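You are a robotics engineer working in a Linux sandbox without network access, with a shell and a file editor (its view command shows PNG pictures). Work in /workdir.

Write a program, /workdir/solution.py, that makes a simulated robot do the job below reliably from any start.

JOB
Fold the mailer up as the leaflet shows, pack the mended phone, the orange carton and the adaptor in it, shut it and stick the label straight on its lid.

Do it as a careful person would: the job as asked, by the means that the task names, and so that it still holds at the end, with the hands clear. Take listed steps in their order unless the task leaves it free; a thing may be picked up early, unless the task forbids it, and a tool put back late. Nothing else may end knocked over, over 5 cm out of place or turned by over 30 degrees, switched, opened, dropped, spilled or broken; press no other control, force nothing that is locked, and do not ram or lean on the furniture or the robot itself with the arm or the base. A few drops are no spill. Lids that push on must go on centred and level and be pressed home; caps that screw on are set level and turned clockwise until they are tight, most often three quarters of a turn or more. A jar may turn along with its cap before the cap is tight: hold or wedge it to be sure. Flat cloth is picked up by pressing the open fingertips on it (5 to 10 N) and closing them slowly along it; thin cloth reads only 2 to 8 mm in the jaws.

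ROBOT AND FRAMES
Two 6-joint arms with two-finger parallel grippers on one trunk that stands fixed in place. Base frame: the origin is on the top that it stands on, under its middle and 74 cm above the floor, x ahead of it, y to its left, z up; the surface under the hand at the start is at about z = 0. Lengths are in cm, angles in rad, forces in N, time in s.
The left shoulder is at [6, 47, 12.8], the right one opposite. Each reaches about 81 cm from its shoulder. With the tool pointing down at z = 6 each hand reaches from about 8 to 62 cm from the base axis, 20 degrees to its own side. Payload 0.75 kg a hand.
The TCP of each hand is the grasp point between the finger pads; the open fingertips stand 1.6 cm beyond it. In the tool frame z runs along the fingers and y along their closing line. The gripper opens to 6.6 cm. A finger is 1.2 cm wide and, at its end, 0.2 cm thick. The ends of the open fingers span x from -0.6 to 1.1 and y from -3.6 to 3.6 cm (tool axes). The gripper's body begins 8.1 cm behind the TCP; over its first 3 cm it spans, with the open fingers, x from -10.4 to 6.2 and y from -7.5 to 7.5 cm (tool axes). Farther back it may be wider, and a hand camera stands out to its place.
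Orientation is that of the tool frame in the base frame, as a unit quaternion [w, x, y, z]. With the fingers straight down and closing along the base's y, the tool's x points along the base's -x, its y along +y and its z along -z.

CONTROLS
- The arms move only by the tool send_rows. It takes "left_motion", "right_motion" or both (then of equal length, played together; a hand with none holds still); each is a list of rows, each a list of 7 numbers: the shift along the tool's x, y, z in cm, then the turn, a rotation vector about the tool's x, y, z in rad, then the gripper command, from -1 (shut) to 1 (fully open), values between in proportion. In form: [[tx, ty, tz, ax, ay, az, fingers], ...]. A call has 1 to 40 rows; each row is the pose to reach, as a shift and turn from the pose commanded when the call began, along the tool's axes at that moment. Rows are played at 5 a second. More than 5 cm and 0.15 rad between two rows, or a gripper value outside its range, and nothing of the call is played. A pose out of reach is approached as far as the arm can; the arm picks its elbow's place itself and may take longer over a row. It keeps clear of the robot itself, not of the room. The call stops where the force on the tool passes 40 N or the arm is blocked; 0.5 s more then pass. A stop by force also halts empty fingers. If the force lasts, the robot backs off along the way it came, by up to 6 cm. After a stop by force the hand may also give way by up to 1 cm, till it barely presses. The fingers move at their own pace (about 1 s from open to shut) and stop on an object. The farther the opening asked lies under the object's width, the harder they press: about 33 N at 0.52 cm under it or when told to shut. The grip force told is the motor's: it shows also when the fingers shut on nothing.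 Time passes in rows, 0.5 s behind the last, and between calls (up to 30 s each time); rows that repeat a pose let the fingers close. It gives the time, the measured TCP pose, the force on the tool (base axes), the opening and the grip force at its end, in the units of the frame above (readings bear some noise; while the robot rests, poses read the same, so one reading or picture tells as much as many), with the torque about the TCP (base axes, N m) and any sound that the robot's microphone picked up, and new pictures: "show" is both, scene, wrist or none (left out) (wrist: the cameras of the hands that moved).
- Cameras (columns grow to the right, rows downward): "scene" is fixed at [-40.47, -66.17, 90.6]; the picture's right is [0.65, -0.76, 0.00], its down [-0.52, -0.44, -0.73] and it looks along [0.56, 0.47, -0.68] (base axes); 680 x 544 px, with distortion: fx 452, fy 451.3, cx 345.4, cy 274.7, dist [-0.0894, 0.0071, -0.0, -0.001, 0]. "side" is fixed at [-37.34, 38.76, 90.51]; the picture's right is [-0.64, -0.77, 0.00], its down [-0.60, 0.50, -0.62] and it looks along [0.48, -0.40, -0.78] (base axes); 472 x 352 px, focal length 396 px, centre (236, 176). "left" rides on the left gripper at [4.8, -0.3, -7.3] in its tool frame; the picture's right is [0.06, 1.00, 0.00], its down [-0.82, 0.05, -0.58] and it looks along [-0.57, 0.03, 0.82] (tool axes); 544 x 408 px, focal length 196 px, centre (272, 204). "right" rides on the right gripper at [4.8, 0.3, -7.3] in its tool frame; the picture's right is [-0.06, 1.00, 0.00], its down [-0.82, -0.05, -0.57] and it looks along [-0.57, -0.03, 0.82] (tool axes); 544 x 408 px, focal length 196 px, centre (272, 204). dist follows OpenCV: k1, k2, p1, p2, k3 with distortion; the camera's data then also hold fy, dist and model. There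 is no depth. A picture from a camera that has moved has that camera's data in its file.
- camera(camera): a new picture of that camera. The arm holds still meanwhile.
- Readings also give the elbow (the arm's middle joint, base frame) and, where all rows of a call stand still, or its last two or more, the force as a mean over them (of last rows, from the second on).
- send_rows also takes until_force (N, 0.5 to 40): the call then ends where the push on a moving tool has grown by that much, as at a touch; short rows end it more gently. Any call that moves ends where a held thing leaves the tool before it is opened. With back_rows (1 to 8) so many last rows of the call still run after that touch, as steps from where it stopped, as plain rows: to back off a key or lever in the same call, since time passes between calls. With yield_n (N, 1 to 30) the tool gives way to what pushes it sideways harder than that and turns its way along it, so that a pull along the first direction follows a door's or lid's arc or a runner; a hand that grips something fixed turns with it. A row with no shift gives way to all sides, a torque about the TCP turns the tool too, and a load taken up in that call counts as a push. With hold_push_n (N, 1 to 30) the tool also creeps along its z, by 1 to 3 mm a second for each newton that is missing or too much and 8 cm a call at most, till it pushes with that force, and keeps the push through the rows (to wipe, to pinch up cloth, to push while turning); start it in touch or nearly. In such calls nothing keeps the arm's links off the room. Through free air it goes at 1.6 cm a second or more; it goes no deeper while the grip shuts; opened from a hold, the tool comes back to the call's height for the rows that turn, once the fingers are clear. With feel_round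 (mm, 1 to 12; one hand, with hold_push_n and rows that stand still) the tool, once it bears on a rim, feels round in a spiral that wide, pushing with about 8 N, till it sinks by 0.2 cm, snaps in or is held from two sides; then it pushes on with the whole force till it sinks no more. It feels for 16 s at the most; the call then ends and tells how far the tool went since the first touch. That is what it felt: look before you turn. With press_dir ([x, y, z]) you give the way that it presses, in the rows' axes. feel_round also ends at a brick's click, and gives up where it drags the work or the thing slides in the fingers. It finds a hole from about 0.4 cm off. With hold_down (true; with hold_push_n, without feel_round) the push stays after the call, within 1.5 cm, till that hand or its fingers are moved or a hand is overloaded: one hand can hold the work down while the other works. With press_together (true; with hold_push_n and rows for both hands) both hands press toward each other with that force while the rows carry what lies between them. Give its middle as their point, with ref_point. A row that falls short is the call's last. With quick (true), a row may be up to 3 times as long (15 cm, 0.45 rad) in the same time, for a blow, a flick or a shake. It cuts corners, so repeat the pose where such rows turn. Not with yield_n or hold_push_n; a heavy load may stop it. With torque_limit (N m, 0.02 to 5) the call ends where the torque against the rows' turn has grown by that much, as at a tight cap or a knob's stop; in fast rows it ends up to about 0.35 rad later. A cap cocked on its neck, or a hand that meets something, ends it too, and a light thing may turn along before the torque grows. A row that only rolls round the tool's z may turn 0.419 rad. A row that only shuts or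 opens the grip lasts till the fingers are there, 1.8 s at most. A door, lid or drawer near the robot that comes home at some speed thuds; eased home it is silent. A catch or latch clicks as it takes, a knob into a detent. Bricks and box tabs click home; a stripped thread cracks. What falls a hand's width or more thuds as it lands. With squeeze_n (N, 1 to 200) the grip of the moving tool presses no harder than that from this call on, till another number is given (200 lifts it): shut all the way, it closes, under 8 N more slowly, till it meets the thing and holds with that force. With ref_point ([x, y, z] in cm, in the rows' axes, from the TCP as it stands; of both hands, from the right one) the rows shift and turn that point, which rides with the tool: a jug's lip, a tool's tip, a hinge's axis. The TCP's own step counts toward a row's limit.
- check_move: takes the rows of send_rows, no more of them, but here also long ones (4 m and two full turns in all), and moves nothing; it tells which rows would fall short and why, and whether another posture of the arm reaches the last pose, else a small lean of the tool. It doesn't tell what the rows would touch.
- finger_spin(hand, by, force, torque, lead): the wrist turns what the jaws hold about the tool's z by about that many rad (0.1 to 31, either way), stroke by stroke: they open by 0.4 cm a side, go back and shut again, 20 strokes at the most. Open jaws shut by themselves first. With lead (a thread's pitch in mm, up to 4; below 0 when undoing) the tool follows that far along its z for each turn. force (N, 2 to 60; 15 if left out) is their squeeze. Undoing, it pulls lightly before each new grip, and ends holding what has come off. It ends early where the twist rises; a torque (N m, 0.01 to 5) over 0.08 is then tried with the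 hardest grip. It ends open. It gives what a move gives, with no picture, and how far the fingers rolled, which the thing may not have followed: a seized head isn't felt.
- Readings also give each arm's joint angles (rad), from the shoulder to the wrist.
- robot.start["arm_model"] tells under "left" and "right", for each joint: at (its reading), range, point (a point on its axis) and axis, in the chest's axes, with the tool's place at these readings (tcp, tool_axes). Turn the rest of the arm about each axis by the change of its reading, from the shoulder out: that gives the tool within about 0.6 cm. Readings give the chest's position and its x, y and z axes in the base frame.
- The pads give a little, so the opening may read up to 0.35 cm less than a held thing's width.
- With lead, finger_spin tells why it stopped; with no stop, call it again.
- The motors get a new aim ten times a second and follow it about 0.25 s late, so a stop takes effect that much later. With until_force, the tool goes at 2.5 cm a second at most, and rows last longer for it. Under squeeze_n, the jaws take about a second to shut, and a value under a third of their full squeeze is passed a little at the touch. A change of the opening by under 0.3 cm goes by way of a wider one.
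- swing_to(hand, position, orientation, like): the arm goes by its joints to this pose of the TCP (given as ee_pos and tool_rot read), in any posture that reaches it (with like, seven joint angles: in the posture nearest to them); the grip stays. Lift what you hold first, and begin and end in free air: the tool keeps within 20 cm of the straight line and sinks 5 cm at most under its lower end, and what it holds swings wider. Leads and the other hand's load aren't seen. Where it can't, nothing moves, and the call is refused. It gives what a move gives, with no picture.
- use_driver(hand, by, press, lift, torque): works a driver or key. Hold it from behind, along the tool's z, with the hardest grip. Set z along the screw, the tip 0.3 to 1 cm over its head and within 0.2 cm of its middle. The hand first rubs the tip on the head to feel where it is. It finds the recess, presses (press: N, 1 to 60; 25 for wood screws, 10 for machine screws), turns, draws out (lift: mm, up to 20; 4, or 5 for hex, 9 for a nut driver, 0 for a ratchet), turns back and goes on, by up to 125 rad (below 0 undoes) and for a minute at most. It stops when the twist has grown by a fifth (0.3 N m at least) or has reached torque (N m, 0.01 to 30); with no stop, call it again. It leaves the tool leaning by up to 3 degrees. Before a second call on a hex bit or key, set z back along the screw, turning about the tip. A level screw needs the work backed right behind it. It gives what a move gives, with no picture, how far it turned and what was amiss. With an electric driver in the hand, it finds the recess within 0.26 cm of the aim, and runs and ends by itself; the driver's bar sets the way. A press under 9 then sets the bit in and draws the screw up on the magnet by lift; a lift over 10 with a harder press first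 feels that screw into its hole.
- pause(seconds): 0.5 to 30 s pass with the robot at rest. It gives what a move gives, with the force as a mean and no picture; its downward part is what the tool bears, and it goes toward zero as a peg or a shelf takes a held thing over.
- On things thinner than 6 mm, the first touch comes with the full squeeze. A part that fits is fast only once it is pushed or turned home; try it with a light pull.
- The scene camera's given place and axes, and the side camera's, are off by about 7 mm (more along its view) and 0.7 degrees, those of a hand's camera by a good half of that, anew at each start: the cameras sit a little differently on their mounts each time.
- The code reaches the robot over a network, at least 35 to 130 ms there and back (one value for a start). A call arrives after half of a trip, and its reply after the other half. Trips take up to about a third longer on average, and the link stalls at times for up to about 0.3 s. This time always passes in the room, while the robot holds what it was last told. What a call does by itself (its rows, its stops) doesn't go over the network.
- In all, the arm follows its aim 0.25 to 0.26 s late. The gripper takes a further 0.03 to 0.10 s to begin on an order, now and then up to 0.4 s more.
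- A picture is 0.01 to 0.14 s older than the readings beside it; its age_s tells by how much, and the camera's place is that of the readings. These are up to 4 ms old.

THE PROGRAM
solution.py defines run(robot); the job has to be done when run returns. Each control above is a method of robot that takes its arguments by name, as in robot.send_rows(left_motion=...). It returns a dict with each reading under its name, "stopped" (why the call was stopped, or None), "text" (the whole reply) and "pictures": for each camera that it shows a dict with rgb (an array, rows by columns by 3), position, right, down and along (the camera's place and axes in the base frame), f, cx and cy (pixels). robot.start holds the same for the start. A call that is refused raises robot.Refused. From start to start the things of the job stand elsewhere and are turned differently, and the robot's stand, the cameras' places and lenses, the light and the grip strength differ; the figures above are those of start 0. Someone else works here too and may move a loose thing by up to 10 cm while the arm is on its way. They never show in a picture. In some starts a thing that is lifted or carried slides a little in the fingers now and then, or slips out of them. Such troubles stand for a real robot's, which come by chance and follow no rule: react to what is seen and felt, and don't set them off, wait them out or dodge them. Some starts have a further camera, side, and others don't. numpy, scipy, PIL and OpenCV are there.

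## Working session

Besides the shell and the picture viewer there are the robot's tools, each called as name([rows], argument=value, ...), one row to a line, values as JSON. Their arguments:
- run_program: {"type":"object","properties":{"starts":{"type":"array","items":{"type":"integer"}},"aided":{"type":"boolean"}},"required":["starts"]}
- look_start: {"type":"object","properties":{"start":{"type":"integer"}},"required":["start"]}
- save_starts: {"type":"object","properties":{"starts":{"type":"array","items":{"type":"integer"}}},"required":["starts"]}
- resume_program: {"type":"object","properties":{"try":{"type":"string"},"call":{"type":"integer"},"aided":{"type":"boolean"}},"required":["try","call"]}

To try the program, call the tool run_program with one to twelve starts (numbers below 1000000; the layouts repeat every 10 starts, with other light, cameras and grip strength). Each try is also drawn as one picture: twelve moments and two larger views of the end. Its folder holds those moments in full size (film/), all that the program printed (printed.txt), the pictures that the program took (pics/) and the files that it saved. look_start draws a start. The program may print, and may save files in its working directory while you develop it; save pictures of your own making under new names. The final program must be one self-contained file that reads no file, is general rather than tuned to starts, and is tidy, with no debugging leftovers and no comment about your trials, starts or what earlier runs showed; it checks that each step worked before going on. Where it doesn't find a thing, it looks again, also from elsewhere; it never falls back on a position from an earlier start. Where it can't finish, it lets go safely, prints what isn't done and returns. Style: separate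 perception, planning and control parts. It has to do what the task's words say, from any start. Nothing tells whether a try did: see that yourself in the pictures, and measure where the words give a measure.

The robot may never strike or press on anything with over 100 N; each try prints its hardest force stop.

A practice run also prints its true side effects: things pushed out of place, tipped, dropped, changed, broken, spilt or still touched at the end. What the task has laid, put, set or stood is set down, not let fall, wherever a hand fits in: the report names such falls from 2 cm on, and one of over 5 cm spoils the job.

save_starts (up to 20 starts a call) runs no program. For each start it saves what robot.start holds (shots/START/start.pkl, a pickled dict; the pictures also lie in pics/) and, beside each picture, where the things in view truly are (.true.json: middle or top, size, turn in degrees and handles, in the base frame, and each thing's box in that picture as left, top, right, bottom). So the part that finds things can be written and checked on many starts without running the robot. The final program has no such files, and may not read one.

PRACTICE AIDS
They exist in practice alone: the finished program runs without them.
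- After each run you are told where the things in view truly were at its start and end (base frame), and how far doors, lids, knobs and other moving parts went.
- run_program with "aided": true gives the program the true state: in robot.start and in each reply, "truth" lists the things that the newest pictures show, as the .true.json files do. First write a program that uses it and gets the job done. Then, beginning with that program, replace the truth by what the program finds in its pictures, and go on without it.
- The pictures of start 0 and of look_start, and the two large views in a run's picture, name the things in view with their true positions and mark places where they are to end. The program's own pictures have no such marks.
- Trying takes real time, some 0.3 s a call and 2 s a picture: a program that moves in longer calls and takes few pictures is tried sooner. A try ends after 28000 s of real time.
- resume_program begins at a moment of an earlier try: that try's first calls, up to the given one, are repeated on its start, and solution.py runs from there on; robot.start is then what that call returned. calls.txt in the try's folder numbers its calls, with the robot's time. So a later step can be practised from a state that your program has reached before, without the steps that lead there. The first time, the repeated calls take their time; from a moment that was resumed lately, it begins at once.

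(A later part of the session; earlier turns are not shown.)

```bash
cd /workdir && cat src/25_track.py src/27_things.py
```

```text
# ---- the mailer, in any state of folding ----

TABLE_CORNERS = np.array([(-3, -60, 0), (56, -60, 0), (56, 58, 0), (-3, 58, 0)], float)
NAMES = list(PANELS)


def lineage(name):
    return [name] + lineage(PANELS[name][0]) if name else []


# Which panels a crease carries, and for each edge point the panel next to it in the flat blank.
CARRIES = np.array([[crease in lineage(name) for name in NAMES] for crease in NAMES])
EDGE_PROBES = EDGE_POINTS + 0.7 * EDGE_OUTWARD
EDGE_NEIGHBOUR = np.argmin([beside_panel(name, EDGE_PROBES) for name in NAMES], axis=0)


def fill_outline(image, view, points, scale):
    """Paints a flat polygon, given by many points on its outline."""
    pixels = view.project(points[view.depth(points) > 0.5])
    if len(pixels) > 2:
        cv2.fillPoly(image, [(((pixels + 0.5) / scale - 0.5) * 8).astype(np.int32)], 1, shift=3)


def covered(view, edges, scale=1):
    """The pixels that show the mailer, given its edge points."""
    mask = np.zeros((view.red.shape[0] // scale, view.red.shape[1] // scale), np.uint8)
    for points in np.split(edges, np.flatnonzero(np.diff(EDGE_OWNER)) + 1):
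        fill_outline(mask, view, points, scale)
    return mask


class Silhouette:
    """A small picture of where a view shows card (+) and where it shows the table (-), in cm² a pixel."""

    def __init__(self, view):
        self.view = view
        self.scale, self.area = (4, 0.08) if view.name in HANDS else (2, 0.25)
        height, width = view.red.shape
        before_table = np.zeros((height, width), np.uint8)
        rim = np.linspace(TABLE_CORNERS, np.roll(TABLE_CORNERS, -1, 0), 150, axis=1).reshape(-1, 3)
        fill_outline(before_table, view, rim, 1)
        evidence = (view.card & (view.yellow < 0.5)) * np.float32(before_table) - view.table
        self.evidence = self.area * cv2.resize(evidence, (width // self.scale, height // self.scale), interpolation=cv2.INTER_AREA)

    def score(self, edges):
        return self.evidence[covered(self.view, edges, self.scale) > 0].sum()

    def misfit(self, edges):
        """The area that is clearly not as these edges say."""
        mask, margin = covered(self.view, edges, self.scale), np.ones((3, 3))
        return (np.maximum(-self.evidence, 0)[cv2.erode(mask, margin) > 0].sum()
                + np.maximum(cv2.erode(self.evidence, margin), 0)[cv2.dilate(mask, margin) == 0].sum())


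class Shape:
    """The mailer's edges and creases in the base frame."""

    def __init__(self, pose, angles):
        self.poses = [pose @ panel for panel in panel_poses(angles).values()]
        self.turns, self.shifts = np.array([p.R for p in self.poses]), np.array([p.p for p in self.poses])
        self.points = self.carry(EDGE_POINTS, EDGE_OWNER)
        self.along, self.outward = (self.carry(v, EDGE_OWNER) - self.shifts[EDGE_OWNER] for v in (EDGE_ALONG, EDGE_OUTWARD))
        self.across = self.turns[EDGE_OWNER, :, 2]

    def carry(self, points, panels):
        return np.einsum("nij,nj->ni", self.turns[panels], points) + self.shifts[panels]

    def visible(self, eye):
        """Which edge points are neither on a flat crease nor behind a panel."""
        seen = ON_RIM | (np.linalg.norm(self.carry(EDGE_PROBES, EDGE_NEIGHBOUR) - self.carry(EDGE_PROBES, EDGE_OWNER), axis=1) > 0.3)
        for name, pose in zip(NAMES, self.poses):
            start, ends = pose.inv() @ eye - CARD / 2 * EZ, pose.inv() @ self.points - CARD / 2 * EZ
            behind = ends[:, 2] * np.sign(start[2]) < -0.1
            hits = start + (ends[behind] - start) * (start[2] / (start[2] - ends[behind, 2]))[:, None]
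            seen[behind] &= beside_panel(name, hits) > 0
        return seen

    def motions(self):
        """How each edge point moves for a degree more in each crease."""
        creases = [(pose @ vec(*point, CARD / 2), pose.R @ vec(*axis, 0)) for pose, (_, point, axis, _) in zip(self.poses, PANELS.values())]
        return np.array([np.radians(np.cross(axis, self.points - point)) * carries[EDGE_OWNER, None]
                         for (point, axis), carries in zip(creases, CARRIES)])


def match_edges(view, camera, shape, reach):
    """Looks for the mailer's edges within `reach` cm of where they should be.

    Gives the numbers of the points found, the direction in which each tells
    something, how far off it is that way, and its trust.
    """
    chosen = np.flatnonzero(shape.visible(camera.p) & (view.depth(shape.points, camera) > 3))
    points, along, outward, across = (v[chosen] for v in (shape.points, shape.along, shape.outward, shape.across))
    rays = points - camera.p
    way = np.cross(along, rays)
    way *= (np.sign((way * outward).sum(1)) / np.linalg.norm(way, axis=1))[:, None]
    points = points + across * CARD / 2 * np.sign((way * across).sum(1))[:, None]
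    pixels, normal = view.normals(points, along, way, camera)
    per_cm = ((view.project(points + 0.05 * way, camera) - pixels) * normal).sum(1) / 0.05
    pitch = np.maximum(0.5, per_cm * reach / 24)
    steps = np.arange(-30, 31)
    line = pixels[:, None] + normal[:, None] * (pitch[:, None] * steps)[..., None]
    not_red, light = sample(view.not_red, line, 0), np.log(sample(view.red, line, 1))
    card, table = sample(np.float32(view.card), line, 0) > 0.5, sample(np.float32(view.table), line, 0) > 0.5
    outline = (not_red[:, 4:-8] - not_red[:, 8:-4]) * (card[:, :-12] & table[:, 12:])
    shading = np.minimum(np.abs(light[:, 4:-8] - light[:, 8:-4]), 0.3) * (card[:, :-12] & card[:, 12:])
    near = np.exp(-0.5 * (pitch[:, None] * steps[6:-6] / np.maximum(per_cm * reach, 2)[:, None]) ** 4)
    step, strength = best_step(np.maximum(outline, shading) * near, steps[6:-6])
    trust = np.where((outline * near).max(1, initial=0) > 0.2, 1.0, 0.3) * (strength > 0.08) / (0.1 ** 2 + (0.6 / per_cm) ** 2)
    keep = (trust > 0) & (np.linalg.norm(np.cross(along, rays), axis=1) > 0.3 * np.linalg.norm(rays, axis=1))
    return chosen[keep], way[keep], (step * pitch / per_cm)[keep], trust[keep]


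def fit_shape(views, pose, angles, spreads, reaches=(1.5, 1.0, 0.6, 0.4, 0.3)):
    """Pose and angles that fit the pictures' edges best. Each camera may be a little off, too."""
    camera_spreads = [np.repeat((0.12, 0.004) if view.name in HANDS else (0.06, 0.0005), 3) for view in views]
    prior = np.diag(np.concatenate([(1.5, 1.5, 0.1, 0.01, 0.01, 0.08), [spreads[name] for name in NAMES], *camera_spreads]) ** -2.0)
    start, count = np.array([angles.get(name, 0.0) for name in NAMES]), 6 + len(NAMES)
    x = np.zeros(len(prior))
    for reach in reaches:
        place = pose.nudged(x[:6])
        shape = Shape(place, dict(zip(NAMES, start + x[6:count])))
        motions, rows = shape.motions(), []
        for k, view in enumerate(views):
            own = slice(count + 6 * k, count + 6 * k + 6)
            camera = view.pose.nudged(x[own])
            found, way, off, trust = match_edges(view, camera, shape, reach)
            jac = np.zeros((len(found), len(x)))
            jac[:, :6] = np.c_[way, np.cross(shape.points[found] - place.p, way)]
            jac[:, 6:count] = np.einsum("kni,ni->nk", motions[:, found], way)
            jac[:, own] = -np.c_[way, np.cross(shape.points[found] - camera.p, way)]
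            rows.append((jac, off, trust))
        jac, off, trust = (np.concatenate(column) for column in zip(*rows))
        step = np.zeros(len(x))
        for tolerance in (reach, 0.6 * reach, 0.4 * reach, 0.4 * reach):
            weight = 0.3 * trust / (1 + ((off - jac @ step) / tolerance) ** 2) ** 2 / (1 + (reach / 0.6) ** 2)
            step = np.linalg.solve(jac.T @ (jac * weight[:, None]) + prior, jac.T @ (weight * off) - prior @ x)
        x += step
    place = pose.nudged(x[:6])
    return flat_pose(*place.p[:2], place.yaw), dict(zip(NAMES, start + x[6:count]))


# The angles that a panel may have when nothing holds it, and the shapes (top, inner wall) that a side may spring back to.
FREE_ANGLES = {"back": (0, 100), "front": (0, 100), "base": (0, 30), "lid": (-10, 95), "tuck": (0, 100),
               **{name + side: span for side in SIDES for name, span in (("frontear", (0, 110)), ("backear", (-65, 110)), ("wing", (0, 110)))}}
CURLS = [(0, 0), (12, 8), (25, 25), (45, 58)]


class Mailer:
    """Where the mailer is and how it is folded. Panels in `locked` can no longer move."""

    def __init__(self):
        self.pose, self.angles, self.locked = None, {}, set()
        self.usual_misfit = np.inf

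    def lock(self, **angles):
        self.angles.update(angles)
        self.locked.update(angles)

    def is_near(self, place, distance, degrees):
        return np.linalg.norm(self.pose.p - place.p) < distance and abs(wrap(self.pose.yaw - place.yaw)) < degrees

    def is_under(self, x, y):
        """Whether a thing with its middle here would lie on the base."""
        local = self.pose.inv() @ np.stack(np.broadcast_arrays(x, y, 0), -1)
        return (np.abs(local[..., :2]) < (HALF_DEPTH - 1.5, HALF_WIDTH - 2.5)).all(-1)

    def edges(self, pose=None, **angles):
        return (pose or self.pose) @ folded_edges({**self.angles, **angles})

    def score(self, silhouettes, pose=None, **angles):
        edges = self.edges(pose, **angles)
        return sum(silhouette.score(edges) for silhouette in silhouettes)

    def misfit(self, silhouettes):
        return np.mean([each.misfit(self.edges()) for each in silhouettes if each.view.name not in HANDS])

    def choose(self, silhouettes, options):
        """Takes other angles where they explain the pictures clearly better."""
        def merit(angles):
            change = sum(abs(angle - self.angles.get(name, 0.0)) for name, angle in angles.items())
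            return self.score(silhouettes, **angles) - min(change / 4, 8)

        self.angles.update(max([{}] + [angles for angles in options if self.locked.isdisjoint(angles)], key=merit))

    def sweep(self, silhouettes, name, low, high):
        self.choose(silhouettes, [{name: angle} for angle in np.arange(low, high, 5.0)])

    def slide(self, silhouettes):
        """Takes another place where that explains the pictures clearly better."""
        for step in (5, 2.5, 2.5, 1.2, 1.2):
            places = [self.pose @ flat_pose(*step * vec(x, y, 3 * yaw)) for x, y, yaw in product((0, -1, 1), repeat=3)]
            self.pose = max(places, key=lambda place: self.score(silhouettes, place) + 4 * (place is places[0]))

    def refine(self, views, loose=()):
        spreads = {name: 0.3 if name in self.locked else 10 if name in loose else 2.5 for name in NAMES}
        self.pose, angles = fit_shape(views, self.pose, self.angles, spreads)
        self.angles.update({name: angle for name, angle in angles.items() if name not in self.locked})

    def track(self, views, expected):
        """Follows the mailer over a move that should have left the `expected` angles."""
        silhouettes = [Silhouette(view) for view in views]
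        before = {name: self.angles.get(name, 0.0) for name in expected}
        self.angles.update(expected)
        self.refine(views, expected)
        for name in sorted(expected, key=NAMES.index):
            self.sweep(silhouettes, name, min(before[name], expected[name]) - 10, max(before[name], expected[name]) + 20)
        self.refine(views, expected)
        if self.misfit(silhouettes) > self.usual_misfit + 12:
            self.search(views)
        self.usual_misfit = self.misfit(silhouettes)

    def search(self, views):
        """Finds the mailer again when it may have been moved or bent in any way."""
        silhouettes = [Silhouette(view) for view in views]
        for _ in range(2):
            self.slide(silhouettes)
            for s in SIDES:
                self.choose(silhouettes, [{"outer" + s: outer, "top" + s: top, "inner" + s: inner}
                                          for outer in range(0, 76, 15) for top, inner in CURLS])
            for name, span in FREE_ANGLES.items():
                self.sweep(silhouettes, name, *span)
            self.refine(views, NAMES)
        self.usual_misfit = self.misfit(silhouettes)


# ---- the things to pack, and the label ----

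ON_A_PLANE = (2, 2, 0.01, 0.001, 0.001, 0.3)


def rectangle(back, front, half_width):
    return np.array([(back, -half_width, 0), (front, -half_width, 0), (front, half_width, 0), (back, half_width, 0)], float)


def rim_of(corners, sides=(0, 1, 2, 3), count=14):
    """Points on a rectangle's sides, short of its corners, and the sides' outsides."""
    ends = [(corners[k], corners[(k + 1) % 4]) for k in sides]
    points = [a + (b - a) * share for a, b in ends for share in np.linspace(0.13, 0.87, count)]
    return np.array(points), np.repeat([np.cross(unit(b - a), EZ) for a, b in ends], count, axis=0)


def match_pattern(views, images, centre, half, inside, around, yaws, allowed=None):
    """Where, in the level square round `centre`, the images are high on one rectangle and low in a larger one round it.

    Gives its pose, and the contrast summed over the views.
    """
    scale, size = 3, int(np.linalg.norm(around, axis=1).max()) + 1
    half += size
    evidence = np.float32(sum(sample(image, top_view(view, centre, half, scale, centre[2]), 0) for view, image in zip(views, images)))
    ticks = np.arange(len(evidence) - 2 * size * scale) / scale - half + size
    mask = allowed and np.uint8(allowed(centre[0] + ticks[None, :], centre[1] + ticks[:, None]))
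    best = None
    for yaw in yaws:
        inner, outer = (np.float32(cv2.fillPoly(np.zeros((2 * size * scale + 1,) * 2, np.uint8), [
            ((flat_pose(size, size, yaw) @ corners)[:, :2] * scale * 16).round().astype(np.int32)], 1, shift=4)) for corners in (inside, around))
        ring = outer * (1 - inner)
        scores = cv2.matchTemplate(evidence, inner / inner.sum() - ring / ring.sum(), cv2.TM_CCORR)
        _, score, _, place = cv2.minMaxLoc(scores, mask)
        if best is None or score > best[1]:
            best = flat_pose(*centre[:2] + ticks[list(place)], yaw, centre[2]), score
    return best


def fit_outline(views, images, frame, rim, height, spreads, reaches=(1.3, 0.9, 0.6, 0.5)):
    """Moves a frame until the outline of a block in it lies where the images fall from high to low.

    The rim is that of the block's top. Also gives the share of the outline that was found.
    """
    points, outward = rim
    x, steps = np.zeros(6), np.linspace(-1.2, 1.2, 49)
    for reach in reaches:
        matches, numbers = [], []
        for view, image in zip(views, images):
            camera = (frame @ Pose().nudged(x)).inv() @ view.pose
            edge = points - height * np.outer(((camera.p - points) * outward).sum(1) > 0, EZ)
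            pixels, normal = view.normals(edge, np.cross(EZ, outward), outward, camera)
            width = max(reach * view.focal[0] / max(view.depth(edge, camera).mean(), 4), 2.5)
            inner, outer = (sample(image, pixels[:, None] + normal[:, None] * (width * steps[:, None] + k)) for k in (-1.2, 1.2))
            step, strength = best_step(np.nan_to_num(inner - outer), steps)
            good = (strength > 0.3) & (view.depth(edge, camera) > 2)
            matches.append((view, edge[good], (pixels + normal * width * step[:, None])[good], normal[good] / width))
            numbers.append(np.flatnonzero(good))

        def residuals(d):
            return np.concatenate([((view.project(frame @ Pose().nudged(d) @ edge) - found) * across).sum(1)
                                   for view, edge, found, across in matches])

        x, _, r = robust_fit(residuals, x, 0.3, np.diag(vec(*spreads) ** -2.0))
    return frame @ Pose().nudged(x), len(set(np.concatenate(numbers)[np.abs(r) < 0.55])) / len(points)


def colour_of(name, view, mailer):
    """Near 1 where a picture has this thing's colour.

    The phone is grey inside a blue frame. In a glare the orange carton is paler than card.
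    """
    if name == "phone":
        blue = np.float32(ramp(view.yellow, -0.28, -0.4) * (view.red > 20))
        return np.maximum(ramp(view.yellow, -0.06, -0.2), ramp(view.yellow, 0.02, -0.06) * view.not_red) * cv2.dilate(blue, np.ones((55, 55) if view.name in HANDS else (9, 9)))
    if name == "carton":
        orange = ramp(view.yellow, 0.24, 0.36) * ramp(view.over_table(view.green, -0.55), 0.22, 0.12) * ramp(view.bright, -0.5, -0.3)
        pale = np.maximum(ramp(view.yellow, -0.14, -0.06), 0.7 * view.white) * ramp(view.bright, -0.18, 0)
        apart = 1 - cv2.dilate(covered(view, mailer.edges()), np.ones((15, 15) if view.name in HANDS else (7, 7)))
        return np.maximum(orange, 0.8 * pale * apart) * view.not_red
    return view.white


def among_the_things(x, y):
    return (x > -3) & (x < 54) & (y > -30) & (y < 58) & ((x < 47.5) | (y < 27)) & ((x < 36) | (y > -22))


def locate_item(name, views, mailer, near=None):
    """A thing that lies flat, anywhere on the table or close to the block `near`; None if it is not seen.

    All pictures may suggest a place, but the hand's pictures have to bear it out.
    """
    size, close = ITEMS[name], [view for view in views if view.name in HANDS]
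    top, colours = rectangle(-size[0] / 2, size[0] / 2, size[1] / 2), {view: colour_of(name, view, mailer) for view in views}
    centre, half = (near.pose.p + size[2] / 2 * EZ, 12) if near else (vec(25, 14, size[2]), 44)
    solid = [np.maximum(colours[view], view.not_red * ~view.card) for view in close]
    for group in (views, close):
        guess, contrast = match_pattern(group, [colours[view] for view in group], centre, half, top, top + 1.5 * np.sign(top),
                                        range(0, 180, 6), among_the_things)
        pose, found = max((fit_outline(close, solid, guess @ flat_pose(0, 0, yaw), rim_of(top), size[2], ON_A_PLANE)
                           for yaw in ((0, 30, -30, 90) if name == "adaptor" else (0,))), key=lambda fit: fit[1])
        DEBUG.append((contrast, found))
        if contrast > 0.5 and found > 0.65:
            return Block(pose.shifted(-size[2] / 2 * EZ), size)
    return None


def lies_in_box(name, view, mailer):
    """Whether a picture from above the open box shows this thing on its floor."""
    size = ITEMS[name]
    top = rectangle(-size[0] / 2, size[0] / 2, size[1] / 2)
    colour = view.grey if name == "adaptor" else colour_of(name, view, mailer)
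    _, contrast = match_pattern([view], [colour], mailer.pose @ vec(0, 0, CARD + size[2]), 10,
                                top, top + 1.5 * np.sign(top), range(0, 180, 10), mailer.is_under)
    DEBUG.append((contrast,))
    return contrast > 0.33


def locate_label(views, near=None):
    """The label's pose on its feeder, with x away from the end that overhangs; None if it is not seen.

    The overhanging end may be bent, so only the rest counts.
    """
    views = [view for view in views if view.name in HANDS]
    images, rest = [view.white for view in views], rectangle(-1.2, LABEL[0] / 2, LABEL[1] / 2)
    on_dark = [view.white - 0.5 * (1 - view.white) * view.not_red * ~view.card for view in views]
    centre, half, yaws = (near.p, 4, near.yaw + np.arange(-20, 21, 4)) if near else (vec(25, -38, FEEDER[2]), 22, range(-80, 81, 5))
    guess, contrast = match_pattern(views, on_dark, centre, half, rest, rectangle(-1.2, 9, FEEDER[1] / 2 - 0.5), yaws)
    pose, found = fit_outline(views, images, guess, rim_of(rest, (0, 1, 2)), 0, ON_A_PLANE)
    DEBUG.append((contrast, found))
    return pose if contrast > 0.9 and found > 0.75 else None


def locate_held_label(views, tip):
    """How far the label stands out of the fingers, and its shift and turn between them; None if it is not there."""
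    images, flat = [view.white for view in views], tip @ Pose(R=np.column_stack([EZ, EX, EY]))
    fits = [(*fit_outline(views, images, flat @ Pose(R=turn(EY, -LABEL_DROOP)), rim_of(rectangle(0.5, free, LABEL[1] / 2), (0, 1, 2)),
                          0, (1.5, 1.5, 0.2, 0.06, 0.1, 0.2), (1.2, 0.7, 0.4, 0.25)), free) for free in (5.5, 7, 8.5)]
    pose, found, free = max(fits, key=lambda fit: fit[1] + 0.02 * fit[2])
    held = flat.inv() @ pose
    DEBUG.append((found, held.p, np.degrees(logm(held.R))))
    return (free + held.p[0], Pose((held.p[1], 0, 0), turn(EY, held.yaw))) if found > 0.7 else None


def locate_stuck_label(views, lid):
    """The label's pose in the frame `lid`, which is where it should lie; None if it does not lie flat there."""
    images, whole = [view.white for view in views], rectangle(-LABEL[0] / 2, LABEL[0] / 2, LABEL[1] / 2)
    guess, _ = match_pattern(views, images, lid.p, 5, whole, whole + 1.5 * np.sign(whole), lid.yaw + np.arange(-40, 41, 5))
    pose, found = fit_outline(views, images, guess, rim_of(whole), 0, (2, 2, 0.3, 0.02, 0.02, 0.3))
    DEBUG.append((found,))
    return lid.inv() @ pose if found > 0.7 else None


DEBUG = []
```

```bash
cd /workdir && cat src/30_planning.py src/35_moves.py
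```

```text
# =============================================================================
# Planning: what is in the way, and paths round it
# =============================================================================

def _finger_balls():
    """(x, y, z, radius) of balls that fill a shut finger, in the tip's frame."""
    rows = [(0, 0.15, -0.4, 0.45), (0, 0.3, -1.2, 0.6)]
    for depth, columns in ((2.2, 2), (3.4, 2), (4.8, 2), (6.4, 3), (8.3, 3)):
        inner, outer = 0.073 * depth, min(0.23 + 0.34 * depth, 2.6)
        radius = (outer - inner) / 2 + 0.2
        for x in np.linspace(-min(0.5 + 0.31 * depth, 2.6) + radius, 0.5 + 0.33 * min(depth, 6.4) - radius, columns):
            rows.append((x, (inner + outer) / 2, -depth, radius))
    return np.array(rows)


FINGER_BALLS = _finger_balls()
BODY_BALLS = np.array([(x, y, -11.2, 1.7) for x in (-0.9, 1.4) for y in np.linspace(-6.1, 6.1, 6)]
                      + [(3.5, 0, -9.9, 1.1), (5.2, 0, -9.7, 1.2)]
                      + [(0, 0, -depth, 3.4) for depth in (13.5, 16.5, 19.5, 22)]
                      + [(-5, 0, -14.3, 2.3), (-8.4, -0.6, -14, 2.4), (-8.4, 0.6, -14, 2.4)])
CAMERA_BALLS = 2 * len(FINGER_BALLS) + np.array([12, 13])


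def hand_balls(tip, gap):
    """The gripper as balls."""
    finger = FINGER_BALLS + [0, gap / 2, 0, 0]
    balls = np.vstack([np.stack([finger, finger * [1, -1, 1, 1]], 1).reshape(-1, 4), BODY_BALLS])
    return np.c_[tip @ balls[:, :3], balls[:, 3]]


def ball_row(start, end, radius, count):
    return np.c_[np.linspace(start, end, count), np.full(count, radius)]


NO_LOAD = np.zeros((0, 4))


def arm_balls(model, joints, gap, load=NO_LOAD):
    """The gripper, the forearm and a load (given in the tip's frame) as balls."""
    tcp, points, _ = model.chain.links(joints + model.values[:6])
    foot = model.foot(model.values)
    tip = foot @ tcp @ TIP
    return np.vstack([hand_balls(tip, gap), ball_row(foot @ points[4], foot @ points[2], 3.6, 9)[1:],
                      np.c_[tip @ load[:, :3], load[:, 3]]])


TRUNK_BALLS = np.vstack([ball_row((0, 0, 1), (0, 0, 6), 4.9, 3), ball_row((-1, 0, 10), (-14, 0, 50), 2.8, 16)]
                        + [[(6, 47 * s, 4, 11), (6, 47 * s, 12, 9)] for s in (1, -1)])
# The board behind the table, and the back corners, where the leaflet's stand and the tape are kept.
KEEP_OUT = {"board": Block.standing(69.5, 0, 0, (20, 200, 90)), "tape": Block.standing(55, 42, 0, (13, 30, 5)),
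            "leaflet": Block(Pose((39, -50, 0), turn(EY, 30)) @ Pose((8, 0, 15)), (16, 51, 34))}


class Room:
    """What a hand has to keep clear of: blocks, the mailer's panels, the robot and further balls."""

    def __init__(self, blocks, mailer=None, angles=None, balls=()):
        self.blocks, self.balls = {**KEEP_OUT, **blocks}, np.vstack([TRUNK_BALLS, *balls])
        self.panels = {name: (mailer @ pose).inv() for name, pose in panel_poses(angles).items()} if mailer else {}

    def gaps(self, balls):
        """For each obstacle, how far the nearest of these balls is from it."""
        centres, radii = balls[:, :3], balls[:, 3]
        found = {"table": (centres[:, 2] - radii).min(),
                 "robot": (cdist(centres, self.balls[:, :3]) - radii[:, None] - self.balls[:, 3]).min()}
        for name, block in self.blocks.items():
            found[name] = (block.distances(centres) - radii).min()
        for name, to_panel in self.panels.items():
            local = to_panel @ centres
            found[name] = (np.hypot(beside_panel(name, local), local[:, 2] - CARD / 2) - CARD / 2 - radii).min()
        return found

    def clearance(self, balls, but=()):
        return min(gap for name, gap in self.gaps(balls).items() if name not in but)


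def joint_margin(chain, joints):
    """How far the arm is from its joints' limits and from a straight wrist."""
    return min((joints - chain.limits[:, 0]).min(), (chain.limits[:, 1] - joints).min(), abs(joints[4]) - 0.12)


def posture(model, tip):
    """The joint angles for a tip pose with the wrist the usual way round, or None."""
    chain = model.chain
    waist = chain.home[0] + np.radians(heading(tip.p - chain.points[0]) - heading(chain.tcp.p - chain.points[0]))
    for roll in (0, 2, -2):
        joints = model.joints_for(tip, vec(waist, 0.1, 2.0, 0, 1.0, roll))
        joints[[3, 5]] = wrap(joints[[3, 5]], 2 * np.pi)
        if np.abs(model.tip(joints).minus(tip)).max() < 0.02 and joints[4] > 0:
            return joints if joint_margin(chain, joints) > 0.04 else None
    return None


JOINT_REACH = vec(45, 45, 35, 20, 22, 11)


def plan_route(model, start, goal, gap, room, load=NO_LOAD, margin=1.5):
    """Joint angles that lead from start to goal through free air, or None.

    Two trees grow towards each other. Near its ends the route may be as close
    to things as the ends are themselves.
    """
    def apart(a, b):
        return np.linalg.norm((a - b) * JOINT_REACH, axis=-1)

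    ends = [(q, min(room.clearance(arm_balls(model, q, gap, load)) - 0.2, margin)) for q in (start, goal)]

    def free(q):
        needed = min([margin] + [least + 0.1 * apart(q, end) for end, least in ends])
        return joint_margin(model.chain, q) > 0.03 and room.clearance(arm_balls(model, q, gap, load)) >= needed

    def advance(a, b, limit=np.inf):
        """The farthest free point on the way from a to b."""
        count, last = int(apart(a, b) / 1.2) + 1, a
        for k in range(1, count + 1):
            q = a + (b - a) * k / count
            if k * 1.2 > limit or not free(q):
                return last
            last = q
        return b

    def shorten(route):
        """Leaves out corners, and cuts across those that stay."""
        for cut in (0.5, 0.3, 0.2):
            k = 0
            while k < len(route) - 2:
                far = next((j for j in range(len(route) - 1, k + 1, -1) if advance(route[k], route[j]) is route[j]), k + 1)
                route = route[:k + 1] + route[far:]
                k += 1
            for k in range(len(route) - 2, 0, -1):
                a, b = (route[k] + (route[k + side] - route[k]) * cut for side in (-1, 1))
                if advance(a, b) is b:
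                    route = route[:k] + [a, b] + route[k + 1:]
        return route[1:]

    random = np.random.default_rng(0)
    trees = [[[start]], [[goal]]]
    for attempt in range(600):
        grown, other = trees[attempt % 2], trees[1 - attempt % 2]
        target = start if attempt == 0 else start + (goal - start) * random.random() + random.normal(
            0, 8 + attempt / 20, 6) / JOINT_REACH - [0, 0.1, 0.2, 0, 0, 0]
        branch = min(grown, key=lambda path: apart(path[-1], target))
        branch = branch + [advance(branch[-1], target, 15)]
        grown.append(branch)
        meeting = min(other, key=lambda path: apart(path[-1], branch[-1]))
        reached = advance(meeting[-1], branch[-1])
        if reached is branch[-1]:
            return shorten((branch + meeting[::-1])[::1 if attempt % 2 == 0 else -1])
        other.append(meeting + [reached])
    return None


# ---- the hands' paths, in the mailer's frame ----

def look_up(table, x):
    """The other columns of a table at a value of its first."""
    first, *others = np.array(table, float).T
    return [np.interp(x, first, column) for column in others]


def finger_at(point, axes, gap, towards):
    """The waypoint (tip pose, opening) that puts the finger on the side `towards` at a point."""
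    return Pose(point, axes) @ Pose((0, -np.sign(axes[:, 1] @ towards) * gap / 2, 0)), gap


def backed(waypoint, distance):
    return waypoint[0] @ Pose((0, 0, -distance)), waypoint[1]


def raised(waypoint, height):
    return waypoint[0].shifted(height * EZ), waypoint[1]


def opened(waypoint, gap):
    return waypoint[0], gap


SHUT_FINGER_EDGES = np.array([(x, s * y, -depth) for depth in np.arange(0, 8, 0.1) for s in (1, -1)
                              for x in (-0.5 - 0.31 * depth, 0.5 + 0.24 * depth)
                              for y in (0.073 * depth, 0.23 + 0.34 * depth)])


def stick_behind(angles, panels, u, v, axes):
    """The waypoint at which the shut fingers just touch the back of level panels, their tip behind a point."""
    pose = panel_poses(angles)[panels[0]]
    points = SHUT_FINGER_EDGES @ (pose.R.T @ axes).T + (u, v, 0)
    behind = np.any([beside_panel(name, points) == 0 for name in panels], axis=0)
    return Pose(pose @ vec(u, v, -points[behind, 2].max()), axes), 0


# A stance is (azimuth, tilt, camera): see Moves.stance.
# (back wall's angle, distance from its crease, v, azimuth, tilt)
BACK_WALL_UP = [(25, 13.9, 14, 90, 56), (38, 13.9, 13.8, 80, 62), (52, 13.5, 13.3, 65, 72), (70, 12, 12, 55, 72),
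                (85, 9, 8, 55, 62), (100, 6, 5, 55, 52), (115, 6, 4, 52, 48), (130, 6, 3, 50, 45),
                (145, 6, 3, 45, 42), (160, 6, 3, 45, 42), (170, 6, 3, 45, 42)]
BACK_WALL_RELEASE = [(150, 6, 4, 50, 45), (130, 6, 4, 50, 45), (110, 6, 4, 50, 45), (90, 6, 4, 50, 45), (65, 6, 6, 60, 62)]
# Strokes of (ear's angle, stance). The lid is in the way of a back ear, so that takes two.
EAR_STROKES = {"front": [[(-15, 150, 25, -60), (15, 140, 22, -60), (45, 120, 22, -30), (75, 100, 22, 0),
                          (105, 100, 22, 0), (135, 80, 20, 0), (170, 60, 22, 0)]],
               "back": [[(-15, 65, 52, 120), (20, 72, 52, 125), (105, 80, 52, 150)],
                        [(35, 165, 40, 10), (90, 165, 33, 0), (170, 168, 33, 0)]]}
# (outer wall's angle, angle of the two further creases, distance from the base, tilt, camera)
SIDE_UP = [(10, 0, 13.7, 30, 30), (25, 4, 13.2, 30, 30), (45, 6, 12.8, 32, 30), (60, 8, 12.6, 35, 30),
           (75, 10, 12.5, 35, 30), (90, 12, 12.5, 35, 25)]
# (inner wall's angle to the base, distance from its crease, tilt, camera, opening, outer (1) or inner (-1) finger)
SIDE_OVER = [(125, 4.6, 35, 20, 4, 1), (140, 4.5, 37, 18, 4, 1), (148, 4.5, 38, 18, 2, 1), (151, 4.4, 34, 18, 0, 1),
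             (152, 4.3, 24, 15, 0, -1), (153, 4.2, 23, 15, 3, -1), (154, 4, 24, 15, 6.6, -1)]
SIDE_DOWN = [(161, 4, 31, 15, 6.3, -1), (170, 4, 32, 15, 5.9, -1), (190, 4, 28, 12, 5.7, -1),
             (210, 4, 20, 8, 4.9, -1), (230, 4.2, 12, 4, 3.8, -1)]
SIDE_PRESS = (3, 3.2, 42)  # u, z, lean
# (wing's angle, lid's angle, u and v in the flat blank, stance)
WING_STROKE = [(-15, 8, 17.6, 13.8, 45, 50, 170), (15, 10, 17.6, 13.8, 50, 50, 170), (45, 16, 17.8, 13.9, 65, 35, 155),
               (75, 18, 18, 13.9, 85, 27, 150), (105, 12, 18.3, 13.8, 120, 27, 125), (135, 0, 18.3, 13.8, 140, 27, 120),
               (155, -8, 18.3, 13.8, 150, 35, 120), (176, -8, 18.3, 13.8, 165, 45, 120)]
# For each thing its v in the box, and the way (u, z, lean) of the middle of its underside.
WAYS_IN = {"phone": (1.5, [(-1.3, 9, 22), (0.3, 5.5, 19), (3.1, 2.2, 18), (3.4, 1.15, 18)]),
           "carton": (4, [(-1.5, 9, 22), (-1.1, 5.5, 10), (-1.5, 2.8, -2), (-1.9, 0.8, -4)]),
           "adaptor": (-4, [(-1.5, 9, 22), (-1.1, 5.5, 10), (-1.3, 2.8, -2), (-1.6, 0.5, -4)])}
GRASP_HEIGHT = 0.5
# (lid's angle from shut, tuck flap's angle, the fingers' distances from their crease on lid and flap, tilt)
LID_DOWN = [(99, 59, 1.5, 4.2, 40), (92, 88, 2, 4.3, 40), (70, 100, 3, 4.3, 35), (45, 110, 4, 4.2, 25),
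            (33, 110, 4, 4, 20), (22, 100, 4, 3.3, 15)]
# (lid's angle from shut, distance from the flap's crease, lean, tilt)
LID_HOME = [(15, 3.5, 15, 10), (8, 3, 8, 5), (0, 3, 0, 0)]
LID_TOP, LID_MIDDLE = 7.15, 0.2


class Moves:
    """Waypoints for one hand. The figures are the left hand's; for the right hand they are mirrored."""

    def __init__(self, side):
        self.side, self.suffix = side, "L" if side > 0 else "R"
        self.mirror, self.outward = vec(1, side, 1), side * EY

    def stance(self, azimuth, tilt, camera):
        """Tool axes: the hand leans by tilt towards azimuth, and its camera looks from the heading `camera`."""
        body = vec(cosd(azimuth) * sind(tilt), sind(azimuth) * sind(tilt), cosd(tilt))
        return tool_axes(-self.mirror * body, self.mirror * vec(cosd(camera), sind(camera), 0))

    def at(self, u, v, z, stance, gap=0):
        return Pose(self.mirror * (u, v, z), self.stance(*stance)), gap

    def parked(self):
        """In the base frame."""
        return self.at(26, 30, 27, (0, 0, 135), FULL_OPENING)

    def over_blank(self):
        """Varied poses from which the hand's camera sees the blank, in base axes from its middle."""
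        return [self.at(4, 4, 20, (0, 0, 180), FULL_OPENING), self.at(4, 12, 12, (160, 30, 117), FULL_OPENING),
                self.at(12, 4, 15, (0, 0, 59), FULL_OPENING), self.at(6, 12, 11, (29, 32, 31), FULL_OPENING),
                self.at(8, -4, 13, (90, 31, 180), FULL_OPENING)]

    def lookouts(self):
        """Poses, in the base frame, from which the hand's camera looks down on its side of the table."""
        return [self.at(x, y, 22, (azimuth, 25, azimuth + 180), FULL_OPENING)
                for x, y, azimuth in ((22, 29, -50), (27, 42, -15), (10, 22, -80), (30, 15, -50))]

    def in_notch(self, slack=0.0, z=0.0, lean=0):
        """Shut fingers in the notch between a back ear and a wing. Leaning to the front, they reach farther."""
        return Pose(self.mirror * (13.8 + slack / 4, 12.3 + slack, z), turn(EY, -lean) @ self.stance(90, -7, 0)), 0

    # -- holding --

    def on_back_wall(self):
        return self.at(8.9, -3.5, CARD, (85, 35, 170))

    def on_base(self):
        return self.at(0, -2, CARD, (70, 35, 136))

    def on_base_from_front(self, aside):
        return self.at(-3.3, 4, CARD, (165 - aside, 42, -aside), 5)

    def on_base_at_back(self):
        return self.at(3, -1, CARD, (100, 30, 0))

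    def round_front_wall(self, angle, height=5.3, gap=0):
        pose, _ = self.at(-HALF_DEPTH, 6, CARD / 2 + height, (90, 25, 90))
        return hinge(vec(-HALF_DEPTH, 0, CARD / 2), EY, angle - 90) @ pose, gap

    # -- front and back wall --

    def before_edge(self, distance, z, base_angle=0):
        """One finger before the blank's front edge, which is tipped up about the back crease."""
        edge = hinge(vec(HALF_DEPTH, 0, 0), EY, base_angle) @ (self.mirror * (-13.25, 6, 0))
        return finger_at(edge + (-distance, 0, z), self.stance(180, 8, 90), 5, -EX)

    def at_front(self, u, z):
        axes = turn(EY, -35) @ self.stance(90, 25, 90)
        return finger_at(self.mirror * (u, 7, z), axes, 3, -EX)

    def behind_front_wall(self, angle):
        u, _, z = panel_poses({"front": angle})["front"] @ vec(-HALF_DEPTH - 5.5, 0, -0.05)
        return self.at_front(u, z)

    def under_wing(self, outside=0.0, z=0.8):
        return self.at(19.8, 14 + outside, z, (90, 52, 90))

    def behind_back_wall(self, angle, distance, v, azimuth, tilt):
        panels = ["back", "backear" + self.suffix, "lid", "wing" + self.suffix]
        return stick_behind({"back": angle}, panels, HALF_DEPTH + distance, self.side * v,
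                            self.stance(azimuth, tilt, azimuth))

    # -- ears --

    def round_back_ear(self, wall_angle, ear_angle, gap=0):
        name = "backear" + self.suffix
        pose, _ = self.at(HALF_DEPTH, 13.6, CARD / 2 + 3.8, (90, 40, 90))
        on_ear = panel_poses({"back": 90})["back"].inv() @ pose
        return panel_poses({"back": wall_angle, name: ear_angle})[name] @ on_ear, gap

    def behind_ear(self, wall, stroke, angle, wall_angle=86):
        name = wall + "ear" + self.suffix
        return stick_behind({wall: wall_angle, name: angle}, [name], 9.15 if wall == "back" else -9.15,
                            self.side * 14.3, self.stance(*look_up(stroke, angle)))

    # -- side walls --

    def on_inner_wall(self, outer, top, inner, distance):
        names = [name + self.suffix for name in ("outer", "top", "inner")]
        return panel_poses(dict(zip(names, (outer, top, inner))))[names[2]] @ (self.mirror * (-1.2, 18.1 + distance, -0.05))

    def under_side(self, v, z):
        return finger_at(self.mirror * (-1.2, v, z), self.stance(90, 30, 30), 4, self.outward)

    def raising_side(self, outer, bend, distance, tilt, camera):
        axes = turn(EY, -5 * outer / 90) @ self.stance(90, tilt, camera)
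        return finger_at(self.on_inner_wall(outer, bend, bend, distance - 7.8), axes, 4, self.outward)

    def curling_side(self, angle, distance, tilt, camera, gap, finger):
        top = min(angle - 102, 92)
        axes = turn(EY, -5) @ self.stance(90, tilt, camera)
        return finger_at(self.on_inner_wall(90, top, angle - 90 - top, distance), axes, gap, finger * self.outward)

    def regaining_side(self, outer):
        """The open fingers round a curled side that has sprung back to this angle."""
        pose, gap = self.curling_side(185, 4, 29, 12, FULL_OPENING, -1)
        return pose.shifted(self.mirror * (0, 4 * cosd(outer), 4 * sind(outer) - 4)), gap

    def astride_side(self, u, z, lean, gap):
        """A finger on either side of the double wall. Leaning far forward brings the gripper's body down on its ridge."""
        return finger_at(self.mirror * (u, 10.5, z), turn(EY, -lean) @ self.stance(90, 0, 0), gap, self.outward)

    # -- wings, tuck flap and lid --

    def behind_wing(self, angle, lid_angle=None):
        name = "wing" + self.suffix
        usual, u, v, *stance = look_up(WING_STROKE, angle)
        angles = {"back": 86, "lid": usual if lid_angle is None else lid_angle, name: angle}
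        return stick_behind(angles, [name], u, self.side * v, self.stance(*stance))

    def round_tuck(self, lid_angle, tuck_angle, gap=0):
        axes = tool_axes(-EX * cosd(30) - self.outward * sind(30), self.outward)
        return panel_poses({"back": 85, "lid": lid_angle, "tuck": tuck_angle})["tuck"] @ Pose(
            self.mirror * (28.8, 2, CARD / 2), axes), gap

    def astride_lid(self, ajar, tuck_angle, on_lid, on_tuck, tilt):
        """One finger behind the lid and one behind the tuck flap."""
        poses = panel_poses({"back": 86, "lid": 94 - ajar, "tuck": tuck_angle})
        a, b = poses["lid"] @ vec(25.2 - on_lid, 0, 0), poses["tuck"] @ vec(25.2 + on_tuck, 0, 0)
        down = np.cross(EY, unit(a - b))
        down *= -np.sign(down[2])
        return Pose((a + b) / 2, tool_axes(down * cosd(tilt) - self.outward * sind(tilt), self.outward)), np.linalg.norm(a - b)

    def on_lid(self, ajar, distance, lean, tilt):
        point = panel_poses({"back": 87, "lid": 93 - ajar})["lid"] @ vec(25.2 - distance, 0, -CARD / 2)
        return finger_at(point, turn(EY, -lean) @ self.stance(90, tilt, 90), FULL_OPENING, EX)

    # -- packing and labelling --

    def packing(self, name, stage):
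        """The tip's pose on the way into the box, for a thing that is held as planned."""
        v, way = WAYS_IN[name]
        u, z, lean = way[stage]
        return Pose(self.mirror * (u, v, z), turn(EY, -lean)) @ Pose((0, 0, GRASP_HEIGHT), self.stance(0, 0, 90))

    def with_label(self, x, z, elevation, gap=0):
        """The fingers point along x and down; the rear or lower one is at (x, z)."""
        axes = tool_axes(vec(cosd(elevation), 0, -sind(elevation)), self.outward)
        return finger_at(vec(x, 0, z), axes, gap, -EX)

    def over_held_label(self):
        return [self.at(10, 2, LID_TOP + 7, (0, 0, 15), FULL_OPENING)] + [
            self.dabbing(u, v, height, FULL_OPENING) for u, v, height in ((4, 2.5, 7), (6, 6, 9), (2, 7, 11))]

    def dabbing(self, u, v=0.0, height=0.0, gap=0):
        return self.at(u, v, LID_TOP + height, (60, 30, 150), gap)


# ---- where the mailer is worked on ----

WALLS_UP = {"front": 87, "back": 85}
LEFT_ROLLED = {**WALLS_UP, "outerL": 90, "topL": 85, "innerL": 95, "frontearL": 90, "backearL": 90}
TRAY = {**LEFT_ROLLED, "outerR": 90, "topR": 85, "innerR": 95, "frontearR": 90, "backearR": 90}


def side_keys(moves):
    """The waypoints of the work on one side that need the most room."""
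    return ([moves.behind_ear(wall, stroke, angle) for wall, strokes in EAR_STROKES.items() for stroke in strokes
             for angle in (stroke[0][0], stroke[-1][0])]
            + [moves.under_side(26.5, 0.3), moves.curling_side(*SIDE_OVER[0]), moves.astride_side(*SIDE_PRESS, 3.6)]
            + [moves.raising_side(*row) for row in SIDE_UP[1:5:2]] + [moves.round_front_wall(87, 9, 3)])


def work_phases():
    """For each phase: the mailer's usual place, its shape, and each hand's key waypoints."""
    left, right = Moves(1), Moves(-1)
    walls = {"left": [left.in_notch(), left.on_back_wall(), left.on_base(), left.on_base_at_back(), left.under_wing(3)]
             + [left.behind_back_wall(*row) for row in BACK_WALL_UP[::3]] + side_keys(left),
             "right": [right.in_notch(), right.before_edge(1.5, 0), right.at_front(-15.5, 0.5), right.behind_front_wall(165),
                       right.on_base_from_front(15), right.round_front_wall(87, 9, 3)]
             + [right.round_back_ear(90, angle, 3) for angle in (0, -50, -102)]}
    second_side = {"left": [left.round_front_wall(87, 9, 3)] + [left.round_tuck(-5, angle) for angle in (0, 116)],
                   "right": side_keys(right)}
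    for hand, moves in (("left", left), ("right", right)):
        second_side[hand] += [moves.behind_wing(angle) for angle in (-25, 75, 176)]
    packing = {"left": [(left.packing(name, stage), 6) for name in ITEMS for stage in (0, -1)]
               + [backed(left.astride_lid(*LID_DOWN[0]), 4), left.astride_lid(*LID_DOWN[1]), left.dabbing(3)],
               "right": [right.with_label(-2, LID_TOP + 8, 42), right.with_label(-8, LID_TOP + 2, 42, 2)]}
    return {"walls": (flat_pose(24, -4, 0), {}, walls),
            "second side": (flat_pose(23, 5, 0), LEFT_ROLLED, second_side),
            "packing": (flat_pose(28, 2, 0), TRAY, packing)}


def swept_balls(place, angles, keys):
    """The room that the mailer and the grippers take up in a phase."""
    edges = place @ folded_edges(angles)
    return np.vstack([np.c_[edges, np.full(len(edges), 0.3)]]
                     + [hand_balls(place @ pose, gap) for waypoints in keys.values() for pose, gap in waypoints])


def choose_place(hands, phase, room):
    """The place nearest to a phase's usual one at which everything has room and is within reach."""
    usual, angles, keys = phase
    balls = swept_balls(Pose(), angles, keys)
    steps = sorted(product(range(-6, 5), range(-8, 13), range(-20, 21, 5)), key=lambda d: d[0] ** 2 + d[1] ** 2 / 2 + d[2] ** 2 / 2)
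    for from_things, from_robot in ((1.2, 2.6), (0.8, 2), (0.4, 1.2), (0.4, 0.4)):
        for x, y, yaw in steps:
            place = flat_pose(*usual.p[:2] + (x, y), usual.yaw + yaw)
            gaps = room.gaps(np.c_[place @ balls[:, :3], balls[:, 3]])
            if gaps["robot"] > from_robot and min(gaps[name] for name in room.blocks) > from_things and all(
                    within_reach(hands[name], place @ pose, gap, room) for name in keys for pose, gap in keys[name]):
                return place
    raise Failed("there is no room to work on the mailer")


def clearest(waypoints, frame):
    """The first of these waypoints that is well clear of the robot's own body, or else the clearest."""
    return max(waypoints, key=lambda waypoint: min(Room({}).gaps(hand_balls(frame @ waypoint[0], waypoint[1]))["robot"], 2.5))


def within_reach(hand, tip, gap, room):
    joints = posture(hand.model, tip)
    return (joints is not None and joint_margin(hand.model.chain, joints) > 0.1
            and room.clearance(arm_balls(hand.model, joints, gap), but=["table"]) > 0.3)


def slide_route(start, goal, angles, room):
    """Poses by which the mailer slides over the table past what stands on it."""
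    edges = folded_edges(angles)
    balls = np.c_[edges, np.full(len(edges), 0.3)]

    def poses(*corners):
        legs = [(a, b.minus(a)) for a, b in zip(corners, corners[1:])]
        return [a.nudged(d * share) for a, d in legs
                for share in np.linspace(0, 1, int(np.linalg.norm(d * [1, 1, 1, 30, 30, 30])) + 2)[1:]]

    def cost(route):
        gaps = [room.gaps(np.c_[pose @ edges, balls[:, 3]]) for pose in route]
        crowding = [max(1.5 - gap[name], 0) ** 2 * (0.2 if name in KEEP_OUT else 1) for gap in gaps for name in room.blocks]
        return len(route) + 10 * sum(crowding)

    ways = product(*[(a, (a + b) / 2, b) for a, b in zip((*start.p[:2], start.yaw), (*goal.p[:2], goal.yaw))])
    return min((poses(start, flat_pose(*way), goal) for way in ways), key=cost)


def free_spot(hand, name, taken, room):
    """A place to set a thing aside: clear of the balls `taken`, and easy to pick from again."""
    size, shoulder = ITEMS[name], hand.model.chain.points[0]
    for x, y in sorted(product(range(4, 46, 2), range(20, 58, 2)), key=lambda p: (p[0] - 30) ** 2 + (p[1] - 34) ** 2):
        block = Block.standing(x, y, heading(vec(x, y, 0) - shoulder), size)
        if ((block.distances(taken[:, :3]) - taken[:, 3]).min() > 2.5 and room.clearance(block.balls(), but=["table"]) > 3
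                and grasp_for(hand, block, room, 1.5)):
            return block
    raise Failed(f"there is no free spot for the {name}")


def grasp_for(hand, block, room, needed=0.0):
    """The best tip pose to take a thing across its width from above, or None."""
    options = []
    for sign in (1, -1):
        tip = Pose((*block.pose.p[:2], block.pose.p[2] - block.size[2] / 2 + GRASP_HEIGHT), tool_axes(-EZ, sign * block.pose.R[:, 0]))
        joints = posture(hand.model, tip)
        if joints is not None and posture(hand.model, tip.shifted(6 * EZ)) is not None:
            clearance = room_for_hand(hand, joints, FULL_OPENING, room)
            if clearance > needed:
                options.append((min(clearance, 2) + joint_margin(hand.model.chain, joints) - abs(joints[5]) / 4, tip))
    return max(options, key=lambda option: option[0])[1] if options else None


def room_for_hand(hand, joints, gap, room):
    """How clear a hand that points down is of all but the table. The robot keeps it well away from its shoulder."""
    balls = arm_balls(hand.model, joints, gap)
    body = np.delete(balls, CAMERA_BALLS, axis=0)
    return min(room.clearance(balls, but=["table", "robot"]), room.gaps(body)["robot"] - 1.8)


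def push_for(hand, block, room):
    """The best start and shift of the shut fingers to push a thing to where it can be taken, or None."""
    out, options = unit((block.pose.p - hand.chain.points[0]) * [1, 1, 0]), []
    for distance, axis, sign, lean in product((5, 8, 11, 14), (0, 1), (1, -1), (10, 25)):
        way = sign * block.pose.R[:, axis]
        start = Pose((*(block.pose.p - way * (block.size[axis] / 2 + 2.1))[:2], 0.5), turn(np.cross(EZ, out), lean) @ tool_axes(-EZ, -out))
        shift, moved = (distance + 1.6) * way, [Block(block.pose.shifted(k * way), block.size) for k in range(2, distance + 1)]
        postures = [posture(hand.model, start.shifted(d)) for d in (9 * EZ, 0 * EZ, shift)]
        if all(joints is not None for joints in postures) and grasp_for(hand, moved[-1], room, 0.7):
            clearance = min([room_for_hand(hand, joints, 0, room) for joints in postures]
                            + [room.clearance(each.balls(), but=["table"]) for each in moved])
            if clearance > -1.2:
                options.append((min(clearance, 1) - distance / 10, start, shift))
    return max(options, key=lambda option: option[0])[1:] if options else None
```

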